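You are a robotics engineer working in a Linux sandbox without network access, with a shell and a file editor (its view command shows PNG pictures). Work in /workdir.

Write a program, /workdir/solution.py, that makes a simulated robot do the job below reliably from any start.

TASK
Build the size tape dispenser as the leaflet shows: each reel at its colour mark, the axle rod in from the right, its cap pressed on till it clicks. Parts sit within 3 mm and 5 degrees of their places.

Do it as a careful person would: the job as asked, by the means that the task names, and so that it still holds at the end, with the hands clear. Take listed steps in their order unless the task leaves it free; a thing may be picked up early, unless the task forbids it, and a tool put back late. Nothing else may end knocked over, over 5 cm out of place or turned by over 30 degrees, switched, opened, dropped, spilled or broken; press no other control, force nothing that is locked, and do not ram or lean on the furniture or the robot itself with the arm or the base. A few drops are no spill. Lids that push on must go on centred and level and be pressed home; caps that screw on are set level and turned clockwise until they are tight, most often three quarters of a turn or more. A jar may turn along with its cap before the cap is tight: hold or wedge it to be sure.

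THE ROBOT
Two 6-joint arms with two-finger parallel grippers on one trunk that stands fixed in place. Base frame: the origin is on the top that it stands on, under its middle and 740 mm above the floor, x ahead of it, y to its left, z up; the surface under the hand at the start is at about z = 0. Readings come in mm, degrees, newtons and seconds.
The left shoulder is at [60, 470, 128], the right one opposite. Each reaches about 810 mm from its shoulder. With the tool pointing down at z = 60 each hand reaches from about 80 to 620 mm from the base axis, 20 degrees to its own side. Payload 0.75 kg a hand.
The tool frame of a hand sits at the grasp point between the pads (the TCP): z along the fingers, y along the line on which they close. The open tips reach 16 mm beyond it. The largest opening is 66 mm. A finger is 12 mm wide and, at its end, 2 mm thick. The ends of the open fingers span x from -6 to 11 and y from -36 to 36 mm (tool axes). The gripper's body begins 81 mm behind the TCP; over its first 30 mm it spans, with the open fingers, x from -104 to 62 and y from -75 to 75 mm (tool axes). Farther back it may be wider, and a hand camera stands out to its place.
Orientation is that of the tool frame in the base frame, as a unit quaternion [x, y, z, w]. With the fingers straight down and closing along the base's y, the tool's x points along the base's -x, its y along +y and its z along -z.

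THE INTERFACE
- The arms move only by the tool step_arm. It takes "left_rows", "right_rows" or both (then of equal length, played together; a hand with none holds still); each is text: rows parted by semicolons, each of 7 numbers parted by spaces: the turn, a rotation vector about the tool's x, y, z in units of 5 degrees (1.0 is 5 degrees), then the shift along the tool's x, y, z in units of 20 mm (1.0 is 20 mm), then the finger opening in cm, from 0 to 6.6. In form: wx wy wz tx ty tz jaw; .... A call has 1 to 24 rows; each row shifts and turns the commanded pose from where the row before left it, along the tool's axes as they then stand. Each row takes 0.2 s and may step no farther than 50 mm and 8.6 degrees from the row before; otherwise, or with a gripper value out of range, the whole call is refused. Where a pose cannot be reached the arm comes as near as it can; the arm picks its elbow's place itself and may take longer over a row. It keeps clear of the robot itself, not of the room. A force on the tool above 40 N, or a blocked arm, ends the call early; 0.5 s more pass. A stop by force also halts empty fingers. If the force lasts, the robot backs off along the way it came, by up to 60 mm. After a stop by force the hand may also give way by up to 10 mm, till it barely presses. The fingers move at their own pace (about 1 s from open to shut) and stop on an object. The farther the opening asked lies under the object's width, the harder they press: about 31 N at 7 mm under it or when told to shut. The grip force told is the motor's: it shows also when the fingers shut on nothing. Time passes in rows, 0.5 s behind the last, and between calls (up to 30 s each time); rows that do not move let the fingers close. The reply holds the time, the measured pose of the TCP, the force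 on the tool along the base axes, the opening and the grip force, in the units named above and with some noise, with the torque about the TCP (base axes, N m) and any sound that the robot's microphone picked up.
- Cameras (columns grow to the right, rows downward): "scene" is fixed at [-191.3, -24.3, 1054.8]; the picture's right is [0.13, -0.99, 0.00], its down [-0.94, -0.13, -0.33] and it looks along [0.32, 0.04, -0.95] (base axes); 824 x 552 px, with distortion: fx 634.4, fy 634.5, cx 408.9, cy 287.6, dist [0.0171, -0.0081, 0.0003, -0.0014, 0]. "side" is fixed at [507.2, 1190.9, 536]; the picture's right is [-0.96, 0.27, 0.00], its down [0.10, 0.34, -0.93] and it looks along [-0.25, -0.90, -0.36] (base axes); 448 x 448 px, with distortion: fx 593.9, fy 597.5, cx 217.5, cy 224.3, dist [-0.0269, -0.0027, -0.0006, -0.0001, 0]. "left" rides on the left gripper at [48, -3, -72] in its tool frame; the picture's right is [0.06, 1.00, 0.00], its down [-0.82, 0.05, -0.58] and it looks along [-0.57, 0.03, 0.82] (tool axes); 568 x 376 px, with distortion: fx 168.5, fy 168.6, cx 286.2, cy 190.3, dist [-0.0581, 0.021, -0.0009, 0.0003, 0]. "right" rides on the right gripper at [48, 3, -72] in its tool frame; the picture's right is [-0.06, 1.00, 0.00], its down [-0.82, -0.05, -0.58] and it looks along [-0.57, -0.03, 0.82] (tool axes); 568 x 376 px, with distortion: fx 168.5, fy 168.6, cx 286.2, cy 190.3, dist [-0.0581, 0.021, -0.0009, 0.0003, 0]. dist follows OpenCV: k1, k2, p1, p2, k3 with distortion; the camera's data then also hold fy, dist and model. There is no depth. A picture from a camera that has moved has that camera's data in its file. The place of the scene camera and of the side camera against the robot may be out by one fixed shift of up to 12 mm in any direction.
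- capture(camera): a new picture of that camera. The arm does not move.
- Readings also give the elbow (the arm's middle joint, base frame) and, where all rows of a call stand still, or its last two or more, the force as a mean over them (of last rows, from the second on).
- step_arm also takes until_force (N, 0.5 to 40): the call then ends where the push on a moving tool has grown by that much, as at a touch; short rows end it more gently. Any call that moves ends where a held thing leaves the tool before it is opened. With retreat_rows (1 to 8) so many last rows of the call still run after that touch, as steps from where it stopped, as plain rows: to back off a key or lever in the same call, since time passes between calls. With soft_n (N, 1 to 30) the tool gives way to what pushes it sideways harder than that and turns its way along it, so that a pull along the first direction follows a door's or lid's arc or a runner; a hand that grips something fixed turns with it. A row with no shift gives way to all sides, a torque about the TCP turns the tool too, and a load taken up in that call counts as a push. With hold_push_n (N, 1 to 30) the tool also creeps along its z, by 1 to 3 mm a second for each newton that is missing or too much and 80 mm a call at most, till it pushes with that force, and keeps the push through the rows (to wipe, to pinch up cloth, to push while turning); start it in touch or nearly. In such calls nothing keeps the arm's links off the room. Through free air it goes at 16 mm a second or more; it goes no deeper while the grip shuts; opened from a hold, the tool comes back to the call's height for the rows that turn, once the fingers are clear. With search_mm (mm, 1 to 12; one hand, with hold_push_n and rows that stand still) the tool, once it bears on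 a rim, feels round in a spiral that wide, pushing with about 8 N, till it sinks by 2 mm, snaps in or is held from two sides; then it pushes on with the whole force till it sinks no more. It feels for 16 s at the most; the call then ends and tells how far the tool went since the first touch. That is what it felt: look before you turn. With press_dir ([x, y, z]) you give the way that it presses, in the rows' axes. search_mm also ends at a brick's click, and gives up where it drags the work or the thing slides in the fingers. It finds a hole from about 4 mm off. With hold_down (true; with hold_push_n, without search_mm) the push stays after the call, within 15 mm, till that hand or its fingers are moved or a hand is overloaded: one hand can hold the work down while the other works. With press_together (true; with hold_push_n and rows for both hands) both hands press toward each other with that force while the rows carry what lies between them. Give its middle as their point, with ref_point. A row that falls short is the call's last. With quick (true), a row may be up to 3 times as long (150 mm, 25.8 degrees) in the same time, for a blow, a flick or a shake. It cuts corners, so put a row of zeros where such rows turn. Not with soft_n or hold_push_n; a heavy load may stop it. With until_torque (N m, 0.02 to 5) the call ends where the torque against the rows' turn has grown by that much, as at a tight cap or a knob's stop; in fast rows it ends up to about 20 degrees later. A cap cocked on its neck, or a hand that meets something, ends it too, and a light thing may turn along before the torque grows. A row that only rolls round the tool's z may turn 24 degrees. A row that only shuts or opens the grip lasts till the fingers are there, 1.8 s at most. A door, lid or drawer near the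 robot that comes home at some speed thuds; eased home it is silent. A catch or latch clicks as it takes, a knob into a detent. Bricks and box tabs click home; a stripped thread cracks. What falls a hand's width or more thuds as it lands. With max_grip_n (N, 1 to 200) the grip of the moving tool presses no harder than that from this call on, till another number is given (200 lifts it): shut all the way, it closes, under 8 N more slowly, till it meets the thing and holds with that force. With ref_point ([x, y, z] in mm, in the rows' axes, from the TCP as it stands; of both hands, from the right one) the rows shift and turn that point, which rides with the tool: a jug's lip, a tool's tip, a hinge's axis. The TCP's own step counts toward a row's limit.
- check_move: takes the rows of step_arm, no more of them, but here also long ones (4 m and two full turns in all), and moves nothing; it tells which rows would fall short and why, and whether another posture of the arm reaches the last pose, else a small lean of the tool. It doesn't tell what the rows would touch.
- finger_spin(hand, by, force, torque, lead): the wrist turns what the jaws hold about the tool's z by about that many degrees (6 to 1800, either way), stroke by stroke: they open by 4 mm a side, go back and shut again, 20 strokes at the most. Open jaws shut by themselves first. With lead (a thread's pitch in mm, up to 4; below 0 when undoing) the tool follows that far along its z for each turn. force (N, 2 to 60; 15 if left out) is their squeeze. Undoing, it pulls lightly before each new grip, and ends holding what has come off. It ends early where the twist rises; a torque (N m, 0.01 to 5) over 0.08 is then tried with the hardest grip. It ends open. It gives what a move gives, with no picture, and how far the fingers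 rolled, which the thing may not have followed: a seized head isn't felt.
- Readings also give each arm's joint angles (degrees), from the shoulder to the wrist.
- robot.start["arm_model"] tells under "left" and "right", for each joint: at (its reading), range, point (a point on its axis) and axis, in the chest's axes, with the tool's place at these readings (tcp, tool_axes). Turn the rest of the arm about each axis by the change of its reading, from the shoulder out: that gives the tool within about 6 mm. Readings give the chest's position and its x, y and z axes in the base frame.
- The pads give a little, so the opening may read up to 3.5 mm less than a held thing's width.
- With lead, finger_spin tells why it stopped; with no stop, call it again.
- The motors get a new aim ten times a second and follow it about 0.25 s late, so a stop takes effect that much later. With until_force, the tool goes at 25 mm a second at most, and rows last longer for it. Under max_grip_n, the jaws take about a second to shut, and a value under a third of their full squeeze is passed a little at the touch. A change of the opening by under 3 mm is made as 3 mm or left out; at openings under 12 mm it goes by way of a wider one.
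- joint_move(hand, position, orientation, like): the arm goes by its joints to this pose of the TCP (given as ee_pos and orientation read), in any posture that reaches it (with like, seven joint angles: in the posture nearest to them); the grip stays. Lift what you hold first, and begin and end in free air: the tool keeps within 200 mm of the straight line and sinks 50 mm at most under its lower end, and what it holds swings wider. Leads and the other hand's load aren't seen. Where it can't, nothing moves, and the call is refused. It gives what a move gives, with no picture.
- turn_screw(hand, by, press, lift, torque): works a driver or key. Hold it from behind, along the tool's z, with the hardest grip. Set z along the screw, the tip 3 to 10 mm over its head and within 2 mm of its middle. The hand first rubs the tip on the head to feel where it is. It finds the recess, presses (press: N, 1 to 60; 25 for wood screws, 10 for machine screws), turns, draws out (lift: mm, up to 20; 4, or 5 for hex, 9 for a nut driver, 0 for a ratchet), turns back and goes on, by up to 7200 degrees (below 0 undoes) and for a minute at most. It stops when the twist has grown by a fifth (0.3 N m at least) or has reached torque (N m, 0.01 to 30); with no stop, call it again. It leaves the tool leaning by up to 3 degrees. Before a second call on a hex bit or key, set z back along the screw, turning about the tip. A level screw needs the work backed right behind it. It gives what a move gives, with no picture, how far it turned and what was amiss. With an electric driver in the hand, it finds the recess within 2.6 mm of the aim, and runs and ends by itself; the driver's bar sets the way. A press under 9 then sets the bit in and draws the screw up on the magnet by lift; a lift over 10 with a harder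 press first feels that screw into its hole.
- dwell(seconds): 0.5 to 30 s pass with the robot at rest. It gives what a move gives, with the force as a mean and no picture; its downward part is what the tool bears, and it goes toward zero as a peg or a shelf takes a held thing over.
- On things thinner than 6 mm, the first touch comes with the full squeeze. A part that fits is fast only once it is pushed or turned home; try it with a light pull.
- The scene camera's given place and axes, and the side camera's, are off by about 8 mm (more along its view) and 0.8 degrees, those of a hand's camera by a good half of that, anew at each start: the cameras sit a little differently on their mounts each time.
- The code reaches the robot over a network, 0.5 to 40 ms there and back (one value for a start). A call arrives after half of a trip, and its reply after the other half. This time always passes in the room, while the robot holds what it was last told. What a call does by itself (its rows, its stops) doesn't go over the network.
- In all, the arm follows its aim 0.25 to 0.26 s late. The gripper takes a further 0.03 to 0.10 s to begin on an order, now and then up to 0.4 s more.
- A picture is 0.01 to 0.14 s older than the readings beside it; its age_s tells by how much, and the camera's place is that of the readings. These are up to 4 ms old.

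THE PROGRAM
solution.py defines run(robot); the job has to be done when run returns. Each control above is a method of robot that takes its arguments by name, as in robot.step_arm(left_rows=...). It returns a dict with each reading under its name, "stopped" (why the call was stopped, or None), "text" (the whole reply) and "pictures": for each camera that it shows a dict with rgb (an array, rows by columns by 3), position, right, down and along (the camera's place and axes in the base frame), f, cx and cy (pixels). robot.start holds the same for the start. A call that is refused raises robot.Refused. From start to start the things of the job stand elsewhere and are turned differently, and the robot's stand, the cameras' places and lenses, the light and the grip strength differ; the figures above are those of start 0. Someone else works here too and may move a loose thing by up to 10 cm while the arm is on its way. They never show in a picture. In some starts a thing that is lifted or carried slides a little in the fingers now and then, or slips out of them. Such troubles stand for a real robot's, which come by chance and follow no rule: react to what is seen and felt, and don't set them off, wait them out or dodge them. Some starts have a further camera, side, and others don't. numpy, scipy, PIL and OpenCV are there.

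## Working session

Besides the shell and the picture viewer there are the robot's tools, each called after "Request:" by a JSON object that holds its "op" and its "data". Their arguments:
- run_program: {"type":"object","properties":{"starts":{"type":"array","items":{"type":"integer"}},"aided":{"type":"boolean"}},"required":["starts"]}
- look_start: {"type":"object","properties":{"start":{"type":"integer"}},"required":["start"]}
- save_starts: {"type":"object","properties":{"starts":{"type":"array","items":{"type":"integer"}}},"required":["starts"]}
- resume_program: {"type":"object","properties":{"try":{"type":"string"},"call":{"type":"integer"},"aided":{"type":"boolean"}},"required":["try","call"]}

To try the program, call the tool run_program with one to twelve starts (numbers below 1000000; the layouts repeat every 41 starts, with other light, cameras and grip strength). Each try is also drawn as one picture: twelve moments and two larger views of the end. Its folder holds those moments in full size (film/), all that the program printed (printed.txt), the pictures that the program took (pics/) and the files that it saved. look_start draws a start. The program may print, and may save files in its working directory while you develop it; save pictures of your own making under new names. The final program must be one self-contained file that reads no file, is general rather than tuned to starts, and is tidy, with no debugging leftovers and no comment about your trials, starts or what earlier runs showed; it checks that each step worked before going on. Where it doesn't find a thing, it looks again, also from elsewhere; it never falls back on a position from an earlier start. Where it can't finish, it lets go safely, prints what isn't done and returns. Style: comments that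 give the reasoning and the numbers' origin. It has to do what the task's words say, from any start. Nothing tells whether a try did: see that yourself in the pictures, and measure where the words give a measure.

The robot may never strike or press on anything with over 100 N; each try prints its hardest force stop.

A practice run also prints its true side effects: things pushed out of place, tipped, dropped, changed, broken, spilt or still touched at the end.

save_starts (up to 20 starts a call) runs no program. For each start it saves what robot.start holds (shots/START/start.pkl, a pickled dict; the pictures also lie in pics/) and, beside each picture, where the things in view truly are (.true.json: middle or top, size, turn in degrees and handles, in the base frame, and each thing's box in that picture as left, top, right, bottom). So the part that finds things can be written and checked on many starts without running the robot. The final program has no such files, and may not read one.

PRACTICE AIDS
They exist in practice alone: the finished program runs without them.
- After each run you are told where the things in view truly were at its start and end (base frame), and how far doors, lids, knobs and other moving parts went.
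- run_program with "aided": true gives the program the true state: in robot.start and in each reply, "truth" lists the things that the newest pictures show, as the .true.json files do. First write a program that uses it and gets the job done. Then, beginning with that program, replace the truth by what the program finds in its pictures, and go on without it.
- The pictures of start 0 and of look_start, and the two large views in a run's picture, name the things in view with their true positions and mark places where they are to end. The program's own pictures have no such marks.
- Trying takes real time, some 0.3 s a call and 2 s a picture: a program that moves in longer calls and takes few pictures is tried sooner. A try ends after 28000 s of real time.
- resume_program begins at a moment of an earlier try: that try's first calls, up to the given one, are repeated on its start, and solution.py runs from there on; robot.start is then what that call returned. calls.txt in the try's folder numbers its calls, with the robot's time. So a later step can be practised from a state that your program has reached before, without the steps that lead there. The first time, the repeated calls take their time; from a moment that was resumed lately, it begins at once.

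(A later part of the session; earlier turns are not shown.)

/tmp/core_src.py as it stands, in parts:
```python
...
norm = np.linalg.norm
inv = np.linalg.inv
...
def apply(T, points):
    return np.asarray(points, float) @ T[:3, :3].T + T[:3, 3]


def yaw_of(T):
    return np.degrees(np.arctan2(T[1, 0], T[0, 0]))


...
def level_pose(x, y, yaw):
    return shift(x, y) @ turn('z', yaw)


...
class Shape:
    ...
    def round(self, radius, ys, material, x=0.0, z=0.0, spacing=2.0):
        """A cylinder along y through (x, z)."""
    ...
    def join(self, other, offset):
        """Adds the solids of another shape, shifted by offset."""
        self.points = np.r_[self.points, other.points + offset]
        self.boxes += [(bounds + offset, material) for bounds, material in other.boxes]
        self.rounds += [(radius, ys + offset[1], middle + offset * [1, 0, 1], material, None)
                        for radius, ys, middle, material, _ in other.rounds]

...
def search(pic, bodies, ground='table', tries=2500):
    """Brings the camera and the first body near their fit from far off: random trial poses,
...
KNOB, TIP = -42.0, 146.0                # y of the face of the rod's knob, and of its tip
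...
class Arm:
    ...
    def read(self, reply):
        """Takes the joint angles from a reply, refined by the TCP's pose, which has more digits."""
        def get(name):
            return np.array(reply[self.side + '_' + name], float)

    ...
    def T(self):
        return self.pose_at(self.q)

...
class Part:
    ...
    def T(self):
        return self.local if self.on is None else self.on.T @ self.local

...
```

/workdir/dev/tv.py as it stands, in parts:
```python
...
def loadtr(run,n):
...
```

```bash
cd /workdir/dev; cat core.py off.py | head -70; python - <<'E'
from tv import *
for run,ns in (('034_start51',(142,143)),('034_start69',(158,159)),('034_start60',(163,165,166))):
    for n in ns:
        p,b,d=loadtr(run,n)
        print(run,n,[(e['name'],np.round(e['centre'],1),e.get('tilt')) for e in d['truth'] if 'cap' in e['name']],[(x.T[:3,3].round(1),x.T[:3,1].round(2)) for x in b if x.name=='CAP'],p[0].T[:3,3].round())
E
grep -n "cap" ../runs/034_start51/log.txt | cut -c1-150| sed -n 1,60p | grep -v '#' | tail -32 | head -16
```

```text
import glob,types,sys
src=''.join(open(f).read() for f in sorted(glob.glob('/workdir/src/[1-9]*.py')))
open('/tmp/core_src.py','w').write(src)
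exec(compile(src,'/tmp/core_src.py','exec'),globals())
def overlay(pic,bodies,sc=3,box=None,ground='table',gain=1.3):
    owner,points,across,step=visible_edges(pic,bodies,ground)
    uv=pic.project(points);off,w=nearest_edges(pic,uv,across,step,1.5)
    if box is None:
        lo=np.maximum(uv.min(0)-15,0).astype(int);hi=np.minimum(uv.max(0)+15,[pic.width,pic.height]).astype(int)
    else: lo=np.array(box[:2]);hi=np.array(box[2:])
    im=cv2.resize(pic.rgb[lo[1]:hi[1],lo[0]:hi[0]],None,fx=sc,fy=sc,interpolation=cv2.INTER_CUBIC)
    im=np.ascontiguousarray((255*(im/255.)**(1/gain)).astype(np.uint8))
    for p,o,k in zip((uv-lo+.5)*sc-.5,off,w):
        c=(0,255,0) if k>.3 and abs(o)<.9 else (255,0,255)
        cv2.circle(im,(int(p[0]*16),int(p[1]*16)),16,c,-1,cv2.LINE_AA,4)
    return im
"""offline helpers: load a checkpoint"""
from core import *
import core,pickle,io,time
np.set_printoptions(precision=2, suppress=True, linewidth=220)
def note(*a): print(*a)
core.note=note; core.trace=lambda *a,**k:None
def loadcp(path):
    class U(pickle.Unpickler):
        def persistent_load(self, name): return eval(name,core.__dict__)
    return U(open(path,'rb')).load()
def why(job,arm,T,gap,ignore=()):
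    points = hand_points(gap); margins = np.where(points[:, 2] > -25, 2.5, 7.0); points=apply(T,points)
    r={'table':(points[:,2]-margins).min()}
    for p in job.parts+job.fixtures:
        if p not in ignore and p.on is not arm: r[p.name]=min(r.get(p.name,999),(p.shape.distance(apply(inv(p.T),points),30)-margins).min())
    return {k:round(float(v),1) for k,v in r.items() if v<16}
034_start51 142 [('end cap', array([ 458., -287.,   18.]), 0)] [(array([ 461.7, -286.8,   15.2]), array([-0.05, -0.01,  1.  ]))] [ 421. -305.  145.]
034_start51 143 [('end cap', array([ 415., -227.,   18.]), 0)] [] [ 274. -106.  170.]
034_start69 158 [('end cap', array([ 455., -264.,   18.]), 0)] [(array([ 454.5, -265.1,   18.2]), array([-0.02, -0.01,  1.  ]))] [ 473. -308.  153.]
034_start69 159 [('end cap', array([ 360., -261.,   18.]), 0)] [(array([ 454.5, -265.1,   18.2]), array([-0.02, -0.01,  1.  ]))] [ 341. -125.  175.]
034_start60 163 [('end cap', array([ 399., -263.,   18.]), 0)] [(array([ 410.6, -262. ,   17.8]), array([-0.24,  0.2 ,  0.95]))] [ 370. -233.  150.]
034_start60 165 [('end cap', array([ 399., -263.,   18.]), 0)] [(array([ 409.3, -260.8,   21. ]), array([-0.24,  0.16,  0.96]))] [ 370. -233.  150.]
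034_start60 166 [('end cap', array([ 399., -262.,   53.]), 0)] [(array([ 409.1, -259.5,   55.5]), array([-0.25,  0.16,  0.96]))] [ 371. -232.  139.]
370:[597 866s] spot cap 1.44 (array([ 462., -287.,   15.]), 0, np.True_)
372:[597 866s] fit cap 0.96 [-0.05  0.12 -0.03  0.53 -0.02 -0.09]
373:[601 871s] took cap 0.00
374:[602 872s] TROUBLE the cap was not between the fingers
416:[643 954s]   hint cap 0.20 0.06 [ 454. -293.   11.] 2 True
418:[643 954s]   hint cap 0.55 0.82 [ 418. -226.   16.] 0 True
419:[643 954s] spot cap 1.37 (array([ 418., -226.,   16.]), 0, np.True_)
421:[643 954s] fit cap 0.93 [ 0.03  0.26  0.22 -0.23  0.    0.1 ]
423:[648 959s]   hint cap 0.20 0.79 [ 419. -226.   16.] 0 True
425:[648 959s]   hint cap 0.63 0.79 [ 419. -226.   16.] 0 True
426:[648 959s] spot cap 1.42 (array([ 419., -226.,   16.]), 0, np.True_)
428:[648 959s] fit cap 0.94 [-0.03  0.07  0.   -0.02  0.   -0.15]
429:[653 965s] took cap 20.70
431:[656 968s] fit cap 0.62 [ 0.11  1.66  0.23 -1.52  0.    0.08]
433:[661 976s] fit cap 0.73 [ 0.    0.3   0.06 -0.17  0.    0.07]
436:[676 998s]   hint cap 0.20 0.89 [160.  73.  10.] 0 True
```

```bash
cd /workdir/dev; sed -n 456,480p ../runs/034_start64/log.txt | cut -c1-170; python - <<'E'
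from tv import *
for run,ns in (('034_start64',(171,172,173)),):
    for n in ns:
        p,b,d=loadtr(run,n)
        print(run,n,[(e['name'],np.round(e['centre'],1),e.get('yaw')) for e in d['truth'] if 'board' in e['name'] or 'roller' in e['name']],[(x.name,x.T[:3,3].round(1),round(yaw_of(x.T),1)) for x in b if x.name in('BOARD','ROLLER')],p[0].T[:3,3].round())
E
python tv.py 034_start64 171 172 -f
```

```text
[736 1129s]   #171 board+roller BOA193/47 ROL155/36 ROL118/52
[736 1129s]   #172 board+roller BOA192/67 ROL158/30 ROL114/18
[736 1129s] TROUBLE the board is not where it was
[741 1137s]   #173 board BOA369/91 ROL164/52 ROL164/53
[741 1137s]   hint board 0.59 0.72 [ 341. -304.    1.] 1 False
[741 1137s]   #174 board BOA260/46 ROL170/0 ROL173/50
[741 1137s]   hint board 0.48 0.34 [ 340. -265.    3.] 1 False
[741 1137s]   #175 board BOA263/46 ROL166/0 ROL175/0
[741 1137s]   hint board 0.42 0.20 [ 339. -236.    5.] 0 False
[741 1137s]   #176 board BOA368/91 ROL163/52 ROL165/52
[741 1137s]   hint board 0.39 0.72 [ 341. -303.    2.] 1 False
[741 1137s]   #177 board BOA371/91 ROL162/53 ROL168/52
[741 1137s]   hint board 0.38 0.72 [ 341. -304.   -0.] 1 False
[741 1137s] spot board 1.31 (array([ 341., -304.,    0.]), 1, np.False_)
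[744 1145s]   #178 base+divider BAS118/47 DIV118/81 DIV105/95 DIV84/96 DIV49/100 DIV11/81 yel20/90 gre105/97 blu135/98 THR65/46
[744 1145s] fit divider 0.81 [0.21 0.09 0.24 0.26 0.02 0.05]
[744 1145s] check divider True [0.21 0.09 0.24 0.26 0.02 0.05]
[744 1145s] checkpoint divider
[747 1149s]   #179 base+divider BAS97/72 DIV105/88 DIV114/81 DIV111/91 DIV88/94 DIV55/100 red35/77 yel114/95 gre151/97 blu186/81 THR53/45
[747 1149s] fit divider 0.82 [-0.09 -0.03  0.32  0.26  0.11  0.03]
[747 1149s] check divider True [-0.09 -0.03  0.32  0.26  0.11  0.03]
[747 1149s] checkpoint divider
[750 1154s]   #180 base+divider BAS127/48 DIV147/75 DIV68/95 DIV126/80 DIV114/93 DIV99/98 red117/100 yel151/93 gre163/91 blu204/74 THR19/100
[750 1154s] fit divider 0.81 [ 0.99  0.61 -0.2   0.32 -1.25 -0.07]
[750 1154s] check divider True [ 0.99  0.61 -0.2   0.32 -1.25 -0.07]
034_start64 171 [('guide roller', array([ 338., -346.,   26.]), -89.0), ('guide roller', array([ 339., -384.,   26.]), -89.0), ('reel board', array([ 338., -307.,   13.]), -89.0)] [('BOARD', array([ 338.3, -309. ,    1. ]), np.float64(1.2)), ('ROLLER', array([ 338.9, -348. ,   26.5]), np.float64(-88.8)), ('ROLLER', array([ 340. , -386.4,   26.6]), np.float64(-88.8))] [ 254. -342.  129.]
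034_start64 172 [('guide roller', array([ 338., -346.,   26.]), -89.0), ('guide roller', array([ 339., -384.,   26.]), -89.0), ('reel board', array([ 338., -307.,   13.]), -89.0)] [('BOARD', array([ 340.1, -309.2,   -1.1]), np.float64(0.6)), ('ROLLER', array([ 340.5, -348.8,   23.9]), np.float64(-89.4)), ('ROLLER', array([ 343. , -387. ,   23.2]), np.float64(-89.4))] [ 254. -342.  129.]
034_start64 173 [('guide roller', array([ 338., -346.,   26.]), -89.0), ('guide roller', array([ 339., -384.,   26.]), -89.0)] [('BOARD', array([ 341. , -303.6,    0.5]), np.float64(0.6)), ('ROLLER', array([ 341.7, -342.9,   26.5]), np.float64(-89.4)), ('ROLLER', array([ 341.9, -381. ,   26.3]), np.float64(-89.4))] [  35.  123. 1035.]
```

View /workdir/v/a.png

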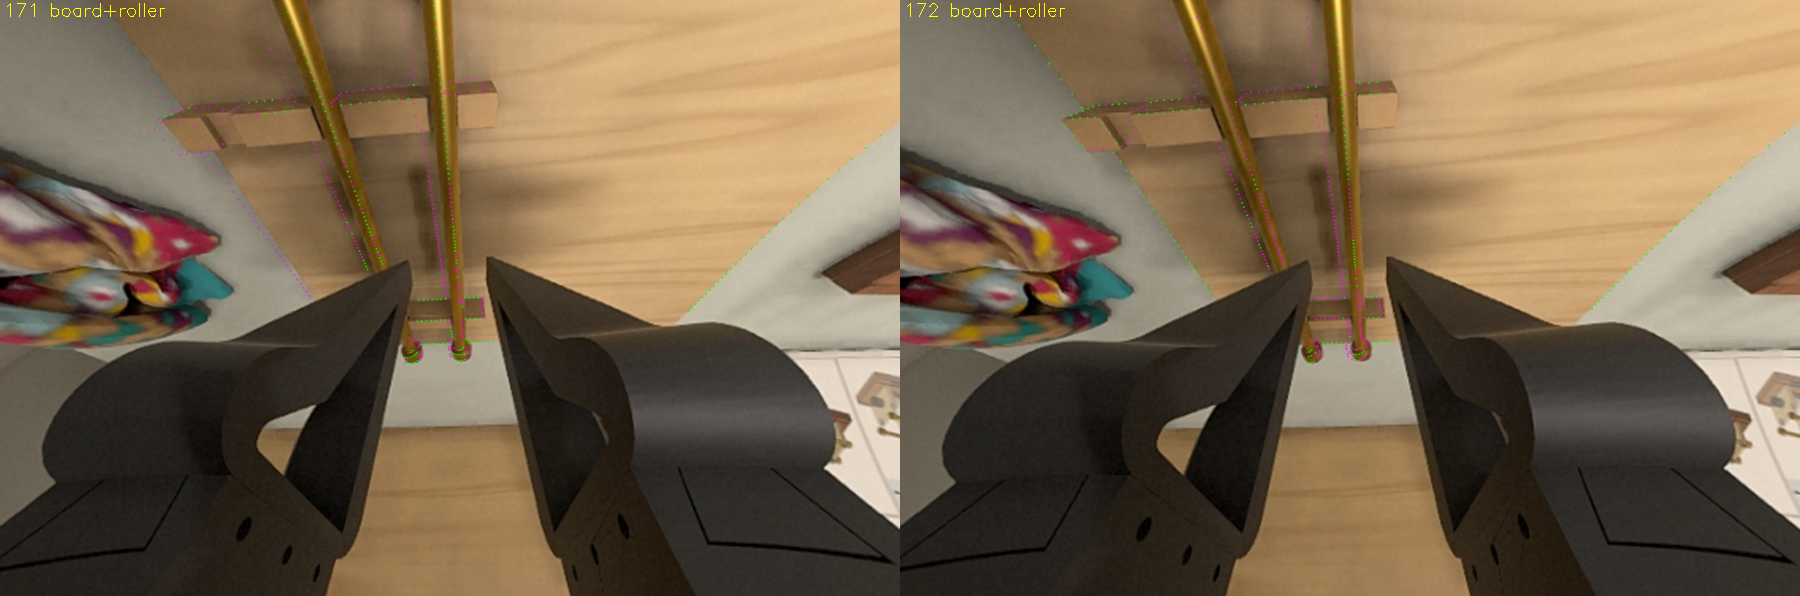

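```bash
cd /workdir; grep -E "green|centred|lowered" runs/034_start59/log.txt | grep -v -E "hint|spot" | sed -n '/lowered/,$p' | tail -42 | cut -c1-150; for d in runs/034_*; do echo $d $(grep -c "took.*reel" $d/log.txt) $(grep -c "took roller" $d/log.txt) $(grep -c "stuck" $d/log.txt) $(grep -c "sighted" $d/log.txt) $(grep -c "squeeze 4 " $d/log.txt) $(grep -c "wider" $d/log.txt); done; grep -h sighted runs/034_*/log.txt | awk '{printf "%s %s %s | ", $4,$5,$6; if(NR%2==0) print ""}'
```

```text
[516 776s] fit green reel 0.90 [ 0.78  0.05  0.19  0.03 -0.   -0.01]
[521 786s] took green reel 54.00
[523 788s] centred [-1.15  1.4   0.28  0.61  0.    0.65]
[531 798s]   #122 base+green reel BAS195/35 DIV153/71 DIV153/78 DIV127/86 DIV117/76 DIV124/93 red136/94 yel150/86 gre142/92
[531 798s] fit green reel 0.93 [0.42 0.74 0.31 0.08 0.   0.26]
[531 798s] check green reel True [0.42 2.14 0.31 0.08 0.   0.26]
[535 807s]   #123 base+green reel BAS236/56 DIV174/86 DIV174/79 DIV91/85 DIV149/96 DIV133/96 red39/87 yel79/77 gre151/92
[535 807s] fit green reel 0.93 [ 0.61 -0.32 -0.11  0.08 -0.    0.29]
[542 818s] took green reel 54.30
[543 819s] centred [ 0.17  0.41 -0.09 -0.04  0.   -0.12]
[551 829s]   #124 base+green reel BAS206/38 DIV144/70 DIV151/79 DIV128/84 DIV115/80 DIV122/94 red128/94 yel146/83 gre142/95
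[551 829s] fit green reel 0.96 [ 0.25  1.77  0.26 -0.22  0.   -0.19]
[551 829s] check green reel True [ 0.25  2.18  0.26 -0.22  0.   -0.19]
[555 837s]   #125 base+green reel BAS232/56 DIV176/86 DIV172/74 DIV93/88 DIV150/97 DIV140/96 red38/86 yel77/77 gre150/90
[555 837s] fit green reel 0.91 [ 0.42 -0.22  0.14  0.11 -0.    0.03]
[562 847s] took green reel 54.30
[564 849s] centred [ 1.18  1.74 -0.54  0.39 -0.   -0.03]
[572 859s]   #126 base+green reel BAS216/40 DIV149/67 DIV150/79 DIV124/83 DIV117/78 DIV121/93 red135/91 yel144/84 gre150/94
[572 859s] fit green reel 0.94 [ 0.69  1.01  0.51 -0.49  0.   -0.84]
[572 859s] check green reel True [ 0.69  2.75  0.51 -0.49  0.   -0.84]
[572 859s] TROUBLE the green reel does not sit right
[602 917s]   #134 base+green reel BAS179/37 DIV113/80 DIV132/89 DIV123/87 DIV102/76 DIV110/86 red128/95 yel147/89 gre150/96
[602 917s] fit green reel 0.97 [ 0.42  0.04  0.04  0.07  0.   -0.18]
[602 917s] check green reel True [ 1.11  2.78  0.55 -0.42  0.   -1.02]
[607 931s]   #135 base+green reel BAS238/57 DIV174/86 DIV173/82 DIV91/87 DIV138/97 DIV138/96 red37/83 yel82/76 gre150/92
[607 931s] fit green reel 0.92 [ 0.11 -0.01 -0.02  0.08 -0.   -0.61]
[613 941s] took green reel 54.30
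[614 942s] centred [-0.12  0.55  0.67 -0.01 -0.    0.11]
[622 952s]   #136 base+green reel BAS198/42 DIV149/66 DIV148/80 DIV136/80 DIV115/80 DIV119/93 red131/94 yel147/85 gre143/95
[622 952s] fit green reel 0.96 [ 0.34 -0.03  0.31 -0.02 -0.   -0.18]
[622 952s] check green reel True [ 0.34  0.51  0.31 -0.02  0.   -0.18]
[622 952s] checkpoint green
[645 985s] lowered [ 0.34  1.06 -0.15 -0.24  0.1  -0.06] [-0.9 -8.1  5.1]
[671 1018s] lowered [-0.66  1.14 -0.95  0.3   0.11 -0.03] [ 6.6 12.9  0. ]
[674 1020s] centred [-0.66  1.01  5.8   0.39 -0.   -0.12]
[799 1196s] lowered [ 0.8   0.37 -0.7  -0.09 -0.13  0.12] [ -0.5 -12.7   5.3]
[865 1301s]   #188 base+green reel BAS133/34 DIV91/90 DIV117/96 DIV128/85 DIV99/80 DIV111/87 red128/96 yel143/89 gre149/93 blu162/96
[865 1301s] fit green reel 0.93 [ 0.68 -0.    0.34 -0.19  0.   -0.13]
[865 1301s] check green reel True [ 0.68  0.51  0.34 -0.19  0.   -0.13]
[865 1301s] checkpoint green
[890 1340s] centred [-0.17 -0.27 -1.34  0.    0.    0.12]
[922 1382s] centred [-0.04 -0.59  2.78 -0.08  0.   -0.22]
runs/034_start51 9 3 3 2 1 2
runs/034_start59 14 2 2 2 1 0
runs/034_start60 10 0 0 2 0 2
runs/034_start61 9 2 0 2 1 0
runs/034_start62 11 2 2 2 1 0
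runs/034_start63 10 2 0 2 1 0
runs/034_start64 12 2 0 2 1 1
runs/034_start65 12 2 0 2 1 0
runs/034_start66 12 2 0 2 1 1
runs/034_start67 12 2 4 2 1 1
runs/034_start68 10 2 0 2 1 0
runs/034_start69 12 2 0 2 1 1
-1.50 0.00 0.23 | 0.50 -0.50 0.66 | 
-1.50 0.00 0.19 | -1.00 -0.50 0.61 | 
-1.00 2.00 0.33 | 1.50 -1.00 0.63 | 
-1.00 0.00 0.34 | 1.50 -0.50 0.61 | 
-0.50 1.50 0.22 | 1.50 -2.50 0.59 | 
-1.00 2.00 0.32 | 1.50 0.00 0.63 | 
-0.50 0.50 0.21 | 1.00 -1.50 0.62 | 
-1.50 0.00 0.22 | 1.50 -1.00 0.62 | 
-1.00 1.00 0.29 | 2.00 0.00 0.55 | 
-0.50 2.00 0.28 | 2.00 -1.00 0.64 | 
-1.00 1.00 0.20 | -1.50 -2.50 0.50 | 
-1.00 2.50 0.32 | 0.00 -1.50 0.70 | 
```

```bash
cd /workdir/dev; python - <<'E'
from tv import *
import re
np.set_printoptions(precision=1,suppress=True,linewidth=200)
rows=[]
for d in sorted(glob.glob('/workdir/runs/034_*')):
    L=open(d+'/log.txt').read().split('\n')
    i=[k for k,l in enumerate(L) if 'sighted' in l][0]
    tip=[float(x) for x in L[i].split()[-3:-1]];hole=[float(x) for x in L[i+1].split()[-3:-1]]
    n=[int(re.search(r'#(\d+)',l).group(1)) for l in L[i-4:i] if '#' in l][-1]
    p,b,t=loadtr(d.split('/')[-1],n)
    rod=[e for e in t['truth'] if 'rod' in e['name']][0]; base=[e for e in t['truth'] if 'base' in e['name']][0]
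    if not rows: print(rod)
    B=level_pose(*base['centre'][:2],base['yaw']+90)
    c=apply(inv(B),rod['centre']); yaw=(rod['yaw']-base['yaw']-90+90)%180-90
    R=[x for x in b if 'ROD' in x.name][0];Bb=[x for x in b if x.name=='BASE' or x.name=='?'][0]
    ce=apply(inv(Bb.T)@R.T,(0,43,0));te=apply(inv(Bb.T)@R.T,(0,TIP,0))
    pu=[l for l in L[i:] if 'pushed' in l][:3]
    pu=[np.array(re.search(r'\[([^\]s]*)\] base',l).group(1).split(),float)[[0,2]] for l in pu]
    print(d[-2:],'true c',c,'yaw',yaw,'tilt',rod.get('tilt'),'| est c',ce,'tip',te,'| seen',tip,hole,'|',*pu)
    rows.append(np.r_[c-ce,yaw,te-ce,tip,hole])
print(np.mean(rows,0),np.std(rows,0))
E
```

```text
{'name': 'axle rod', 'centre': [301.0, -182.0, 50.0], 'size': [24.0, 24.0, 206.0], 'yaw': -8.0, 'tilt': 91, 'foot_top_z': [36.0, 64.0]}Traceback (most recent call last):
  File "<stdin>", line 15, in <module>
IndexError: list index out of range
```

```bash
cd /workdir/dev; python - <<'E'
from tv import *
import re
np.set_printoptions(precision=1,suppress=True,linewidth=200)
rows=[]
for d in sorted(glob.glob('/workdir/runs/034_*')):
    L=open(d+'/log.txt').read().split('\n')
    i=[k for k,l in enumerate(L) if 'sighted' in l][0]
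    tip=[float(x) for x in L[i].split()[-3:-1]];hole=[float(x) for x in L[i+1].split()[-3:-1]]
    n=[int(re.search(r'#(\d+)',l).group(1)) for l in L[i-4:i] if '#' in l][-1]
    p,b,t=loadtr(d.split('/')[-1],n);_,b0,t0=loadtr(d.split('/')[-1],n-1)
    rod=[e for e in t['truth'] if 'rod' in e['name']][0]; base=[e for e in t0['truth'] if 'base' in e['name']][0]
    B=level_pose(*base['centre'][:2],base['yaw']+90)
    c=apply(inv(B),rod['centre']); yaw=(rod['yaw']-base['yaw']-90+90)%180-90
    R=[x for x in b if 'ROD' in x.name][0];Bb=b0[0]
    ce=apply(inv(Bb.T)@R.T,(0,43,0));te=apply(inv(Bb.T)@R.T,(0,TIP,0))
    pu=[l for l in L[i:] if 'pushed' in l][:3]
    pu=[np.array(re.search(r'\[([^\]s]*)\] base',l).group(1).split(),float)[[0,2]] for l in pu]
    print(d[-2:],'true c',c,'yaw',yaw,'tilt',rod.get('tilt'),rod['foot_top_z'],'| est c',ce,'tip',te,'| seen',tip,hole,'|',*pu)
    rows.append(np.r_[c-ce,yaw,te-ce,tip,hole])
print(np.mean(rows,0),np.std(rows,0))
E
```

```text
51 true c [  -3.1 -204.    50. ] yaw 1.0 tilt 91 [36.0, 64.0] | est c [  -4.7 -203.9   49.6] tip [  -5.4 -100.9   49. ] | seen [-1.5, 0.0] [0.5, -0.5] | [ 1.5 -1.1] [ 2.  -0.8] [ 0.3 -2.2]
59 true c [  -0.2 -203.8   49. ] yaw 0.0 tilt 90 [35.0, 63.0] | est c [  -3.5 -203.6   48.6] tip [  -3.1 -100.6   48.4] | seen [-1.5, 0.0] [-1.0, -0.5] | [-0.8  1.2] [-0.6  0.9] [-0.   0.6]
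60 true c [  -4.4 -205.1   51. ] yaw 0.0 tilt 90 [36.0, 65.0] | est c [  -4.  -204.4   48.6] tip [  -4.1 -101.4   47.4] | seen [-1.0, 2.0] [1.5, -1.0] | [ 1.4 -0.6] [ 2.1 -0.1] [ 2.3 -0.3]
61 true c [  -3.4 -203.5   50. ] yaw 0.0 tilt 90 [36.0, 65.0] | est c [  -2.7 -202.9   49.3] tip [ -3.  -99.9  50.1] | seen [-1.0, 0.0] [1.5, -0.5] | [ 0.9 -2.4] [ 0.8 -2.3] [ 1.7 -2.2]
62 true c [  -6.6 -203.9   51. ] yaw 0.0 tilt 90 [37.0, 65.0] | est c [  -4.1 -203.6   47. ] tip [  -4.4 -100.6   47.2] | seen [-0.5, 1.5] [1.5, -2.5] | [ 1.5 -3.1] [ 0.6 -4.2] [ 2.4 -2.6]
63 true c [  -4. -204.   50.] yaw 0.0 tilt 90 [37.0, 63.0] | est c [  -3.7 -203.9   48.2] tip [  -3.7 -100.9   47.9] | seen [-1.0, 2.0] [1.5, 0.0] | [ 1.6 -0.6] [ 1.9 -1. ] [ 1.8 -0.5]
64 true c [  -5.2 -204.2   52. ] yaw 0.0 tilt 90 [37.0, 67.0] | est c [  -4.5 -204.3   48.7] tip [  -5.1 -101.3   48.9] | seen [-0.5, 0.5] [1.0, -1.5] | [ 0.6 -2. ] [ 1.6 -2.6] [ 1.2 -2.3]
65 true c [  -4.6 -204.    49. ] yaw 0.0 tilt 90 [35.0, 63.0] | est c [  -3.5 -203.5   47.7] tip [  -3.6 -100.5   47.2] | seen [-1.5, 0.0] [1.5, -1.0] | [ 1.9 -0.6] [ 1.2 -1.1] [ 2.  -0.5]
66 true c [  -4.1 -203.    51. ] yaw 0.0 tilt 90 [37.0, 65.0] | est c [  -3.2 -203.    49.7] tip [  -3.  -100.    49.3] | seen [-1.0, 1.0] [2.0, 0.0] | [ 2.6 -0.7] [ 2.7 -0.5] [ 2.7 -0.4]
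67 true c [  -6. -203.   52.] yaw 0.0 tilt 90 [39.0, 65.0] | est c [  -4.5 -203.2   49.4] tip [  -5.3 -100.2   49.2] | seen [-0.5, 2.0] [2.0, -1.0] | [ 2.6 -2.1] [ 2.  -2.4] [ 2.7 -1.4]
68 true c [   0.2 -203.5   51. ] yaw 1.0 tilt 90 [38.0, 65.0] | est c [  -3.3 -204.    47.6] tip [  -3.7 -101.    47.7] | seen [-1.0, 1.0] [-1.5, -2.5] | [-1.1 -3.8] [-1.2 -3.9] [-0.2 -3.5]
69 true c [  -4.2 -204.9   54. ] yaw 1.0 tilt 90 [40.0, 67.0] | est c [  -4.9 -204.2   49.1] tip [  -5.3 -101.2   48.6] | seen [-1.0, 2.5] [0.0, -1.5] | [ 1.4 -2.5] [-0.9 -2.4] [ 2.  -2.3]
[  0.1  -0.2   2.2   0.2  -0.3 103.   -0.2  -1.    1.    0.9  -1. ] [1.8 0.3 1.4 0.4 0.4 0.  0.5 0.4 0.9 1.1 0.8]
```

```bash
cd /workdir; grep -l DROPPED runs/*/log.txt; grep -h -E "DROPPED|lost its load" runs/*/log.txt | cut -c1-150; grep -h "reply" runs/03[24]*/log.txt | sed 's/\[[0-9]* [0-9]*s\]//' | cut -c1-200 | sort | uniq -c | sort -rn | head -12; grep -h wider runs/034*/log.txt
```

```text
runs/029_start44/log.txt
runs/029_start52/log.txt
[412 582s] DROPPED green reel [ 181.5  -222.96   59.35]
[386 542s] DROPPED red reel [184.97 227.92  96.19]
     17     reply step_arm {'heard': 'snap'}
      7     reply step_arm {'right hand out of reach, approached as far as the arm can': "row 1 (row 1: the arm would meet the robot's body; short by 3.0 mm and 1.0 degrees)"}
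      4     reply step_arm {'right hand out of reach, approached as far as the arm can': "row 1 (row 1: the arm would meet the robot's body; short by 7.0 mm and 1.0 degrees)"}
      4     reply step_arm {'right hand out of reach, approached as far as the arm can': "row 1 (row 1: the arm would meet the robot's body; short by 7.0 mm and 0.0 degrees)"}
      4     reply step_arm {'right hand out of reach, approached as far as the arm can': "row 1 (row 1: the arm would meet the robot's body; short by 15.0 mm and 1.0 degrees)"}
      3     reply step_arm {'right hand out of reach, approached as far as the arm can': "row 1 (row 1: the arm would meet the robot's body; short by 14.0 mm and 1.0 degrees)"}
      1     reply step_arm {'stopped': 'stopped in row 4 (left hand): the arm was blocked; the commanded pose is now the measured one', 'stopped in row 4 (left hand)': 'the arm was blocked; the commanded pose
      1     reply step_arm {'stopped': 'stopped in row 1 (left hand): the force on the tool passed its limit at 51 N (the readings are from after the stop); the commanded pose is now the measured one', 'stopp
      1     reply step_arm {'stopped': 'stopped in row 1 (left hand): the arm was blocked (hand on something outside); the commanded pose is now the measured one', 'stopped in row 1 (left hand)': 'the arm was
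      1     reply step_arm {'stopped': "stopped in row 1 (right hand): the force on the tool changed by as much as was asked; the commanded pose now lies on the row's line, as far along as the tool got", 'sto
      1     reply step_arm {'right hand out of reach, approached as far as the arm can': "row 3 (row 3: the arm would meet the robot's body; short by 3.0 mm and 0.0 degrees)"}
      1     reply step_arm {'right hand out of reach, approached as far as the arm can': "row 2 (row 2: the arm would meet the robot's body; short by 13.0 mm and 0.0 degrees)"}
[351 546s] wider yellow reel [ 0.17 -8.51  1.27  3.33  0.    1.51]
[755 1123s] wider roller [-0.52 -0.86  4.23 -6.13 -0.   -0.49]
[658 1007s] wider rod [-0.52 -0.02 -0.12 -0.05 -0.   -0.14]
[670 1023s] wider cap [ 0.37  9.72 -3.45 -2.87 -0.03 -0.51]
[225 385s] wider divider [  0.34   0.86 -15.13  -0.02  -0.07   0.29]
[784 1167s] wider roller [-1.11 -0.64  1.36 -0.58 -0.01 -0.77]
[864 1284s] wider roller [-0.96  2.02 -1.01  0.04 -0.01 -0.42]
[229 408s] wider divider [ 0.85  1.31 -9.48 -0.01 -2.38 -0.01]
```

```bash
cd /workdir; grep -c "robot's body" runs/03[24]*/log.txt | grep -v ":0"; grep -B3 -A1 "robot's body" runs/034*/log.txt | cut -c1-200 | head -30; grep -B4 -A12 "wider roller" runs/034_start51/log.txt | cut -c1-170; grep -B2 -A8 "wider divider" runs/034*/log.txt | cut -c19-170
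```

```text
runs/032_start59/log.txt:31
[748 1114s] took roller 7.20
[750 1116s] roller hold [  0.   -17.78   6.62  11.85 -11.85  89.43]
[755 1123s]   #179 base+roller BAS106/85 DIV138/84 DIV76/89 DIV5/40 DIV20/90 gre128/90 blu90/88 ROL83/26
[755 1123s]   #180 roller ROL69/60
[755 1123s] wider roller [-0.52 -0.86  4.23 -6.13 -0.   -0.49]
[755 1123s] fit roller 0.61 [-0.64 -0.88  3.15 -6.59  0.   -0.61]
[759 1129s]   #181 base+roller BAS65/84 DIV144/85 DIV67/95 DIV4/50 DIV12/100 gre107/99 blu103/100 ROL78/64
[759 1129s] fit roller 0.64 [ 0.08  0.03  0.48  1.01  0.   -0.08]
[766 1137s] miss [-0.67  0.06  8.04  0.2  -0.   -0.06]
[767 1138s]   pressed 2.00 5.87
[768 1139s]   pressed 2.00 5.90
[769 1140s]   pressed 3.30 6.21
[770 1142s]   pressed 4.60 6.05
[771 1143s]   pressed 5.90 5.81
[771 1143s] stuck [-0.67  0.22  5.81  0.06 -0.   -0.13]
[774 1145s]   #182 base+roller BAS69/85 DIV137/83 DIV70/92 DIV2/100 DIV14/92 gre113/95 blu109/96 ROL78/52
[774 1145s]   #183 roller ROL71/57
og.txt-[225 385s]   #70 base+divider BAS83/67 DIV205/84 DIV162/92 DIV123/97 DIV98/91 DIV61/44
og.txt-[225 385s]   #71 divider DIV37/97
og.txt:[225 385s] wider divider [  0.34   0.86 -15.13  -0.02  -0.07   0.29]
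og.txt-[225 385s] fit divider 0.97 [  2.4    0.9  -15.49  -0.02  -0.32   0.28]
og.txt-[225 385s] aside [  1.66   0.76 -15.47  -0.16  -0.11   0.06] [ 1.29  0.26 -0.25  0.14 -0.21  0.21]
og.txt-[227 390s] miss [-0.18 -0.35 12.21 -0.    0.   -0.14]
og.txt-[228 391s]   pressed 2.00 9.76
og.txt-[229 392s]   pressed 2.00 7.53
og.txt-[230 393s]   pressed 2.00 4.76
og.txt-[231 394s]   pressed 2.00 2.37
og.txt-[232 396s]   pressed 2.00 0.53

og.txt-[229 408s]   #70 base+divider BAS194/70 DIV189/91 DIV125/94 DIV101/78 DIV72/48
og.txt-[229 408s]   #71 divider DIV55/80
og.txt:[229 408s] wider divider [ 0.85  1.31 -9.48 -0.01 -2.38 -0.01]
og.txt-[229 408s] fit divider 0.80 [ 3.16  1.52 -8.56 -0.01 -3.07 -0.02]
og.txt-[229 408s] aside [ 2.72  1.88 -8.68 -0.11 -2.49 -0.12] [ 1.24 -0.25 -0.02  0.1  -0.58  0.11]
og.txt-[233 414s] miss [-0.05  0.81 11.6  -0.23 -0.22 -0.11]
og.txt-[234 415s]   pressed 2.00 10.92
og.txt-[235 416s]   pressed 3.30 10.07
og.txt-[236 417s]   pressed 3.30 8.21
og.txt-[237 419s]   pressed 3.30 6.43
og.txt-[238 420s]   pressed 3.30 6.34
```

```bash
cd /workdir; grep -B8 -A30 DROPPED runs/029_start44/log.txt | grep -v -E "hint|  #" | cut -c1-190 | head -30;  grep -B8 -A30 DROPPED runs/029_start52/log.txt | grep -v -E "hint|  #" | cut -c1-190 | head -24; tail -n1 runs/029_start44/printed.txt runs/029_start52/printed.txt; ls runs/034_start63/*.pkl
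```

```text
[394 560s] fit green reel 0.89 [ 0.04 -0.05 -0.02 -0.04 -0.    0.16]
[399 565s] lowered [ 0.15  0.11  0.5   0.05 -0.11 -0.19] [1.4 3.5 6.3]
[404 571s] fit green reel 0.94 [-4.48  0.47  0.11 -0.14  0.   -0.58]
[409 576s] took green reel 54.00
[410 578s]    reply step_arm {'stopped': 'stopped in row 3 (right hand): the held thing left the tool; the commanded pose is now the measured one', 'stopped in row 3 (right hand)': 'the held
[410 578s] TROUBLE the right arm was stopped: stopped in row 3 (right hand): the held thing left the tool; the commanded pose is now the measured one
[412 582s] DROPPED green reel [ 181.5  -222.96   59.35]
[416 589s] spot green reel []
[416 589s] spot green reel [(np.float64(0.3), array([ 180., -200.]), -1)]
[419 594s] fit divider 0.80 [-0.38  0.13  0.29  0.04  0.15  0.07]
[419 594s] check divider True [-0.38  0.13  0.29  0.04  0.15  0.07]
[419 594s] checkpoint divider
[422 598s] fit divider 0.75 [ 0.27 -0.11  0.26  0.22  0.14  0.02]
[422 598s] check divider True [ 0.27 -0.11  0.26  0.22  0.14  0.02]
[422 598s] checkpoint divider
[425 602s] fit divider 0.85 [-0.35  0.08 -0.09  0.01 -0.06  0.04]
[425 602s] check divider True [-0.35  0.08 -0.09  0.01 -0.06  0.04]
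[425 602s] checkpoint divider
[428 607s] fit divider 0.88 [ 0.03 -0.06  0.25  0.04  0.12 -0.05]
[428 607s] check divider True [ 0.03 -0.06  0.25  0.04  0.12 -0.05]
[428 607s] checkpoint divider
[431 612s] fit divider 0.99 [-0.56  0.25 -0.24  0.1   0.1   0.05]
[431 612s] check divider True [-0.56  0.25 -0.24  0.1   0.1   0.05]
[431 612s] checkpoint divider
[434 616s] fit red reel 0.82 [-0.21  0.04 -0.01  0.22 -0.   -0.09]
[434 616s] check red reel True [-0.21 -0.23 -0.01  0.22 -0.   -0.09]
[434 616s] checkpoint red
[437 621s] fit yellow reel 0.88 [ 0.14 -0.1   0.41 -0.36 -0.   -0.34]
[437 621s] check yellow reel True [ 0.14  0.13  0.41 -0.36  0.   -0.34]
[437 621s] checkpoint yellow
[369 523s] fit red reel 0.99 [-0.   -2.14 -3.69  0.68  0.    0.14]
[374 527s] lowered [ 0.25 -0.62 -0.56 -0.34  0.04 -0.11] [-0.8 -2.3  6.8]
[379 533s] fit red reel 0.85 [-1.43  0.18 -0.06 -0.03 -0.   -0.1 ]
[383 538s] took red reel 54.00
[385 540s]    reply step_arm {'stopped': 'stopped in row 2 (left hand): the held thing left the tool; the commanded pose is now the measured one', 'stopped in row 2 (left hand)': 'the held t
[385 540s] TROUBLE the left arm was stopped: stopped in row 2 (left hand): the held thing left the tool; the commanded pose is now the measured one
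[386 542s] DROPPED red reel [184.97 227.92  96.19]
[391 550s] spot red reel []
[391 550s] spot red reel []
[394 554s] spot red reel [(np.float64(0.38), array([208., 218.]), -180), (np.float64(0.37), array([198., 238.]), -15)]
[398 561s] fit divider 0.85 [-0.44 -0.06  0.7  -0.    0.14  0.02]
[398 561s] check divider True [-0.44 -0.06  0.7  -0.    0.14  0.02]
[398 561s] checkpoint divider
[401 565s] fit divider 0.81 [ 0.07 -0.31  0.27 -0.    0.32 -0.02]
[401 565s] check divider True [ 0.07 -0.31  0.27 -0.    0.32 -0.02]
[401 565s] checkpoint divider
[404 569s] fit divider 0.77 [0.01 0.01 0.53 0.17 0.35 0.01]
[404 569s] check divider True [0.01 0.01 0.53 0.17 0.35 0.01]
[404 569s] checkpoint divider
[407 573s] fit divider 0.84 [-0.08  0.01  0.58  0.11  0.42  0.03]
[407 573s] check divider True [-0.08  0.01  0.58  0.11  0.42  0.03]
[407 573s] checkpoint divider
[410 577s] fit divider 0.85 [-1.02  0.36 -0.24  0.04 -0.    0.06]
[410 577s] check divider True [-1.02  0.36 -0.24  0.04 -0.    0.06]
==> runs/029_start44/printed.txt <==
Not seen in place: green reel, blue reel, rod, cap, roller, roller. 664 989.9

==> runs/029_start52/printed.txt <==
Not seen in place: divider, divider, divider, divider, divider, red reel, yellow reel, green reel, blue reel, rod, cap, roller, roller. 1675 2711.3
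runs/034_start63/cp_0126_divider.pkl
runs/034_start63/cp_0167_divider.pkl
runs/034_start63/cp_0201_divider.pkl
runs/034_start63/cp_0232_divider.pkl
runs/034_start63/cp_0264_divider.pkl
runs/034_start63/cp_0341_red.pkl
runs/034_start63/cp_0418_yellow.pkl
runs/034_start63/cp_0472_green.pkl
runs/034_start63/cp_0527_blue.pkl
runs/034_start63/cp_0613_rod.pkl
runs/034_start63/cp_0653_capheld.pkl
runs/034_start63/cp_0687_cap.pkl
runs/034_start63/cp_0690_red.pkl
runs/034_start63/cp_0693_yellow.pkl
runs/034_start63/cp_0696_green.pkl
runs/034_start63/cp_0699_blue.pkl
runs/034_start63/cp_0729_roller.pkl
runs/034_start63/cp_0759_roller.pkl
runs/034_start63/end.pkl
```

```bash
cd /workdir; python - <<'E'
import glob,re,numpy as np
n=0
for f in sorted(glob.glob('runs/*/log.txt')):
    L=open(f).read().split('\n');out=[];held=None
    for l in L:
        m=re.search(r'aside \[([^\]]*)\]',l)
        if m:
            v=np.array(m.group(1).split(),float);n+=1
            if abs(v[2])>4.5: out.append('div@%s %s'%(l[1:l.index(' ')],v[[0,2,4]]))
        m=re.search(r'fit (\w+ reel|cap|roller|rod) (\S+) \[([^\]]*)\]',l)
        if m and held==m.group(1):
            v=np.array(m.group(3).split(),float)
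            if np.linalg.norm(v[:3])>4.5: out.append('%s@%s %s'%(m.group(1),l[1:l.index(' ')],v[:4]))
        m=re.search(r'took (.*) \S+$',l)
        if m: held=m.group(1)
        if 'lowered' in l or 'centred' in l or 'check' in l: held=None
    if out: print(f[5:-8],'; '.join(out[:6]))
print(n,len(glob.glob('runs/*/log.txt')))
E
```

```text
029_start41 rod@543 [ 0.41  7.54 -5.97  1.65]
029_start44 red reel@280 [ 0.02 -0.75 -4.95  0.19]
029_start46 rod@599 [-0.04 -4.63 -0.48  0.22]
029_start48 rod@617 [ 0.61 -3.47 -4.51  0.9 ]
029_start49 green reel@558 [-0.03 -0.39 -6.62 -0.74]
029_start51 red reel@302 [ 0.03 -7.69 -0.04 -0.47]; roller@734 [-1.16  1.58 -5.64 -2.78]; roller@923 [ 2.15  8.04 -5.75  2.06]; roller@937 [ 0.85 -5.25  5.    4.18]
029_start53 yellow reel@396 [ 0.09 -0.04 -5.19 -7.73]
029_start54 yellow reel@906 [ 0.02 -0.18 -6.27  0.71]
029_start55 roller@823 [ 2.62  7.   -5.29  1.87]; cap@888 [ 0.03 -2.88 -4.56 -9.27]; roller@934 [ 2.85  3.76 -3.02  0.94]
030_start53 roller@807 [ 0.94 -0.3   5.35  2.16]
032_start44 div@229 [-0.35 -7.32  0.72]; blue reel@639 [-0.6  -5.03 -0.57  0.44]
032_start48 div@151 [ 0.9  -6.51 -0.25]; roller@850 [ 0.43  1.37 -4.54 -1.87]
032_start59 rod@555 [ 0.09 -2.54 -4.62 -6.48]
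034_start51 yellow reel@351 [  0.18 -10.5    0.22   0.5 ]
034_start60 cap@670 [ 0.4   9.34 -4.38 -3.06]
034_start62 green reel@551 [-0.02 -0.22 -4.95 -0.02]
034_start64 div@225 [  1.66 -15.47  -0.11]
034_start69 div@229 [ 2.72 -8.68 -2.49]
125 54
```

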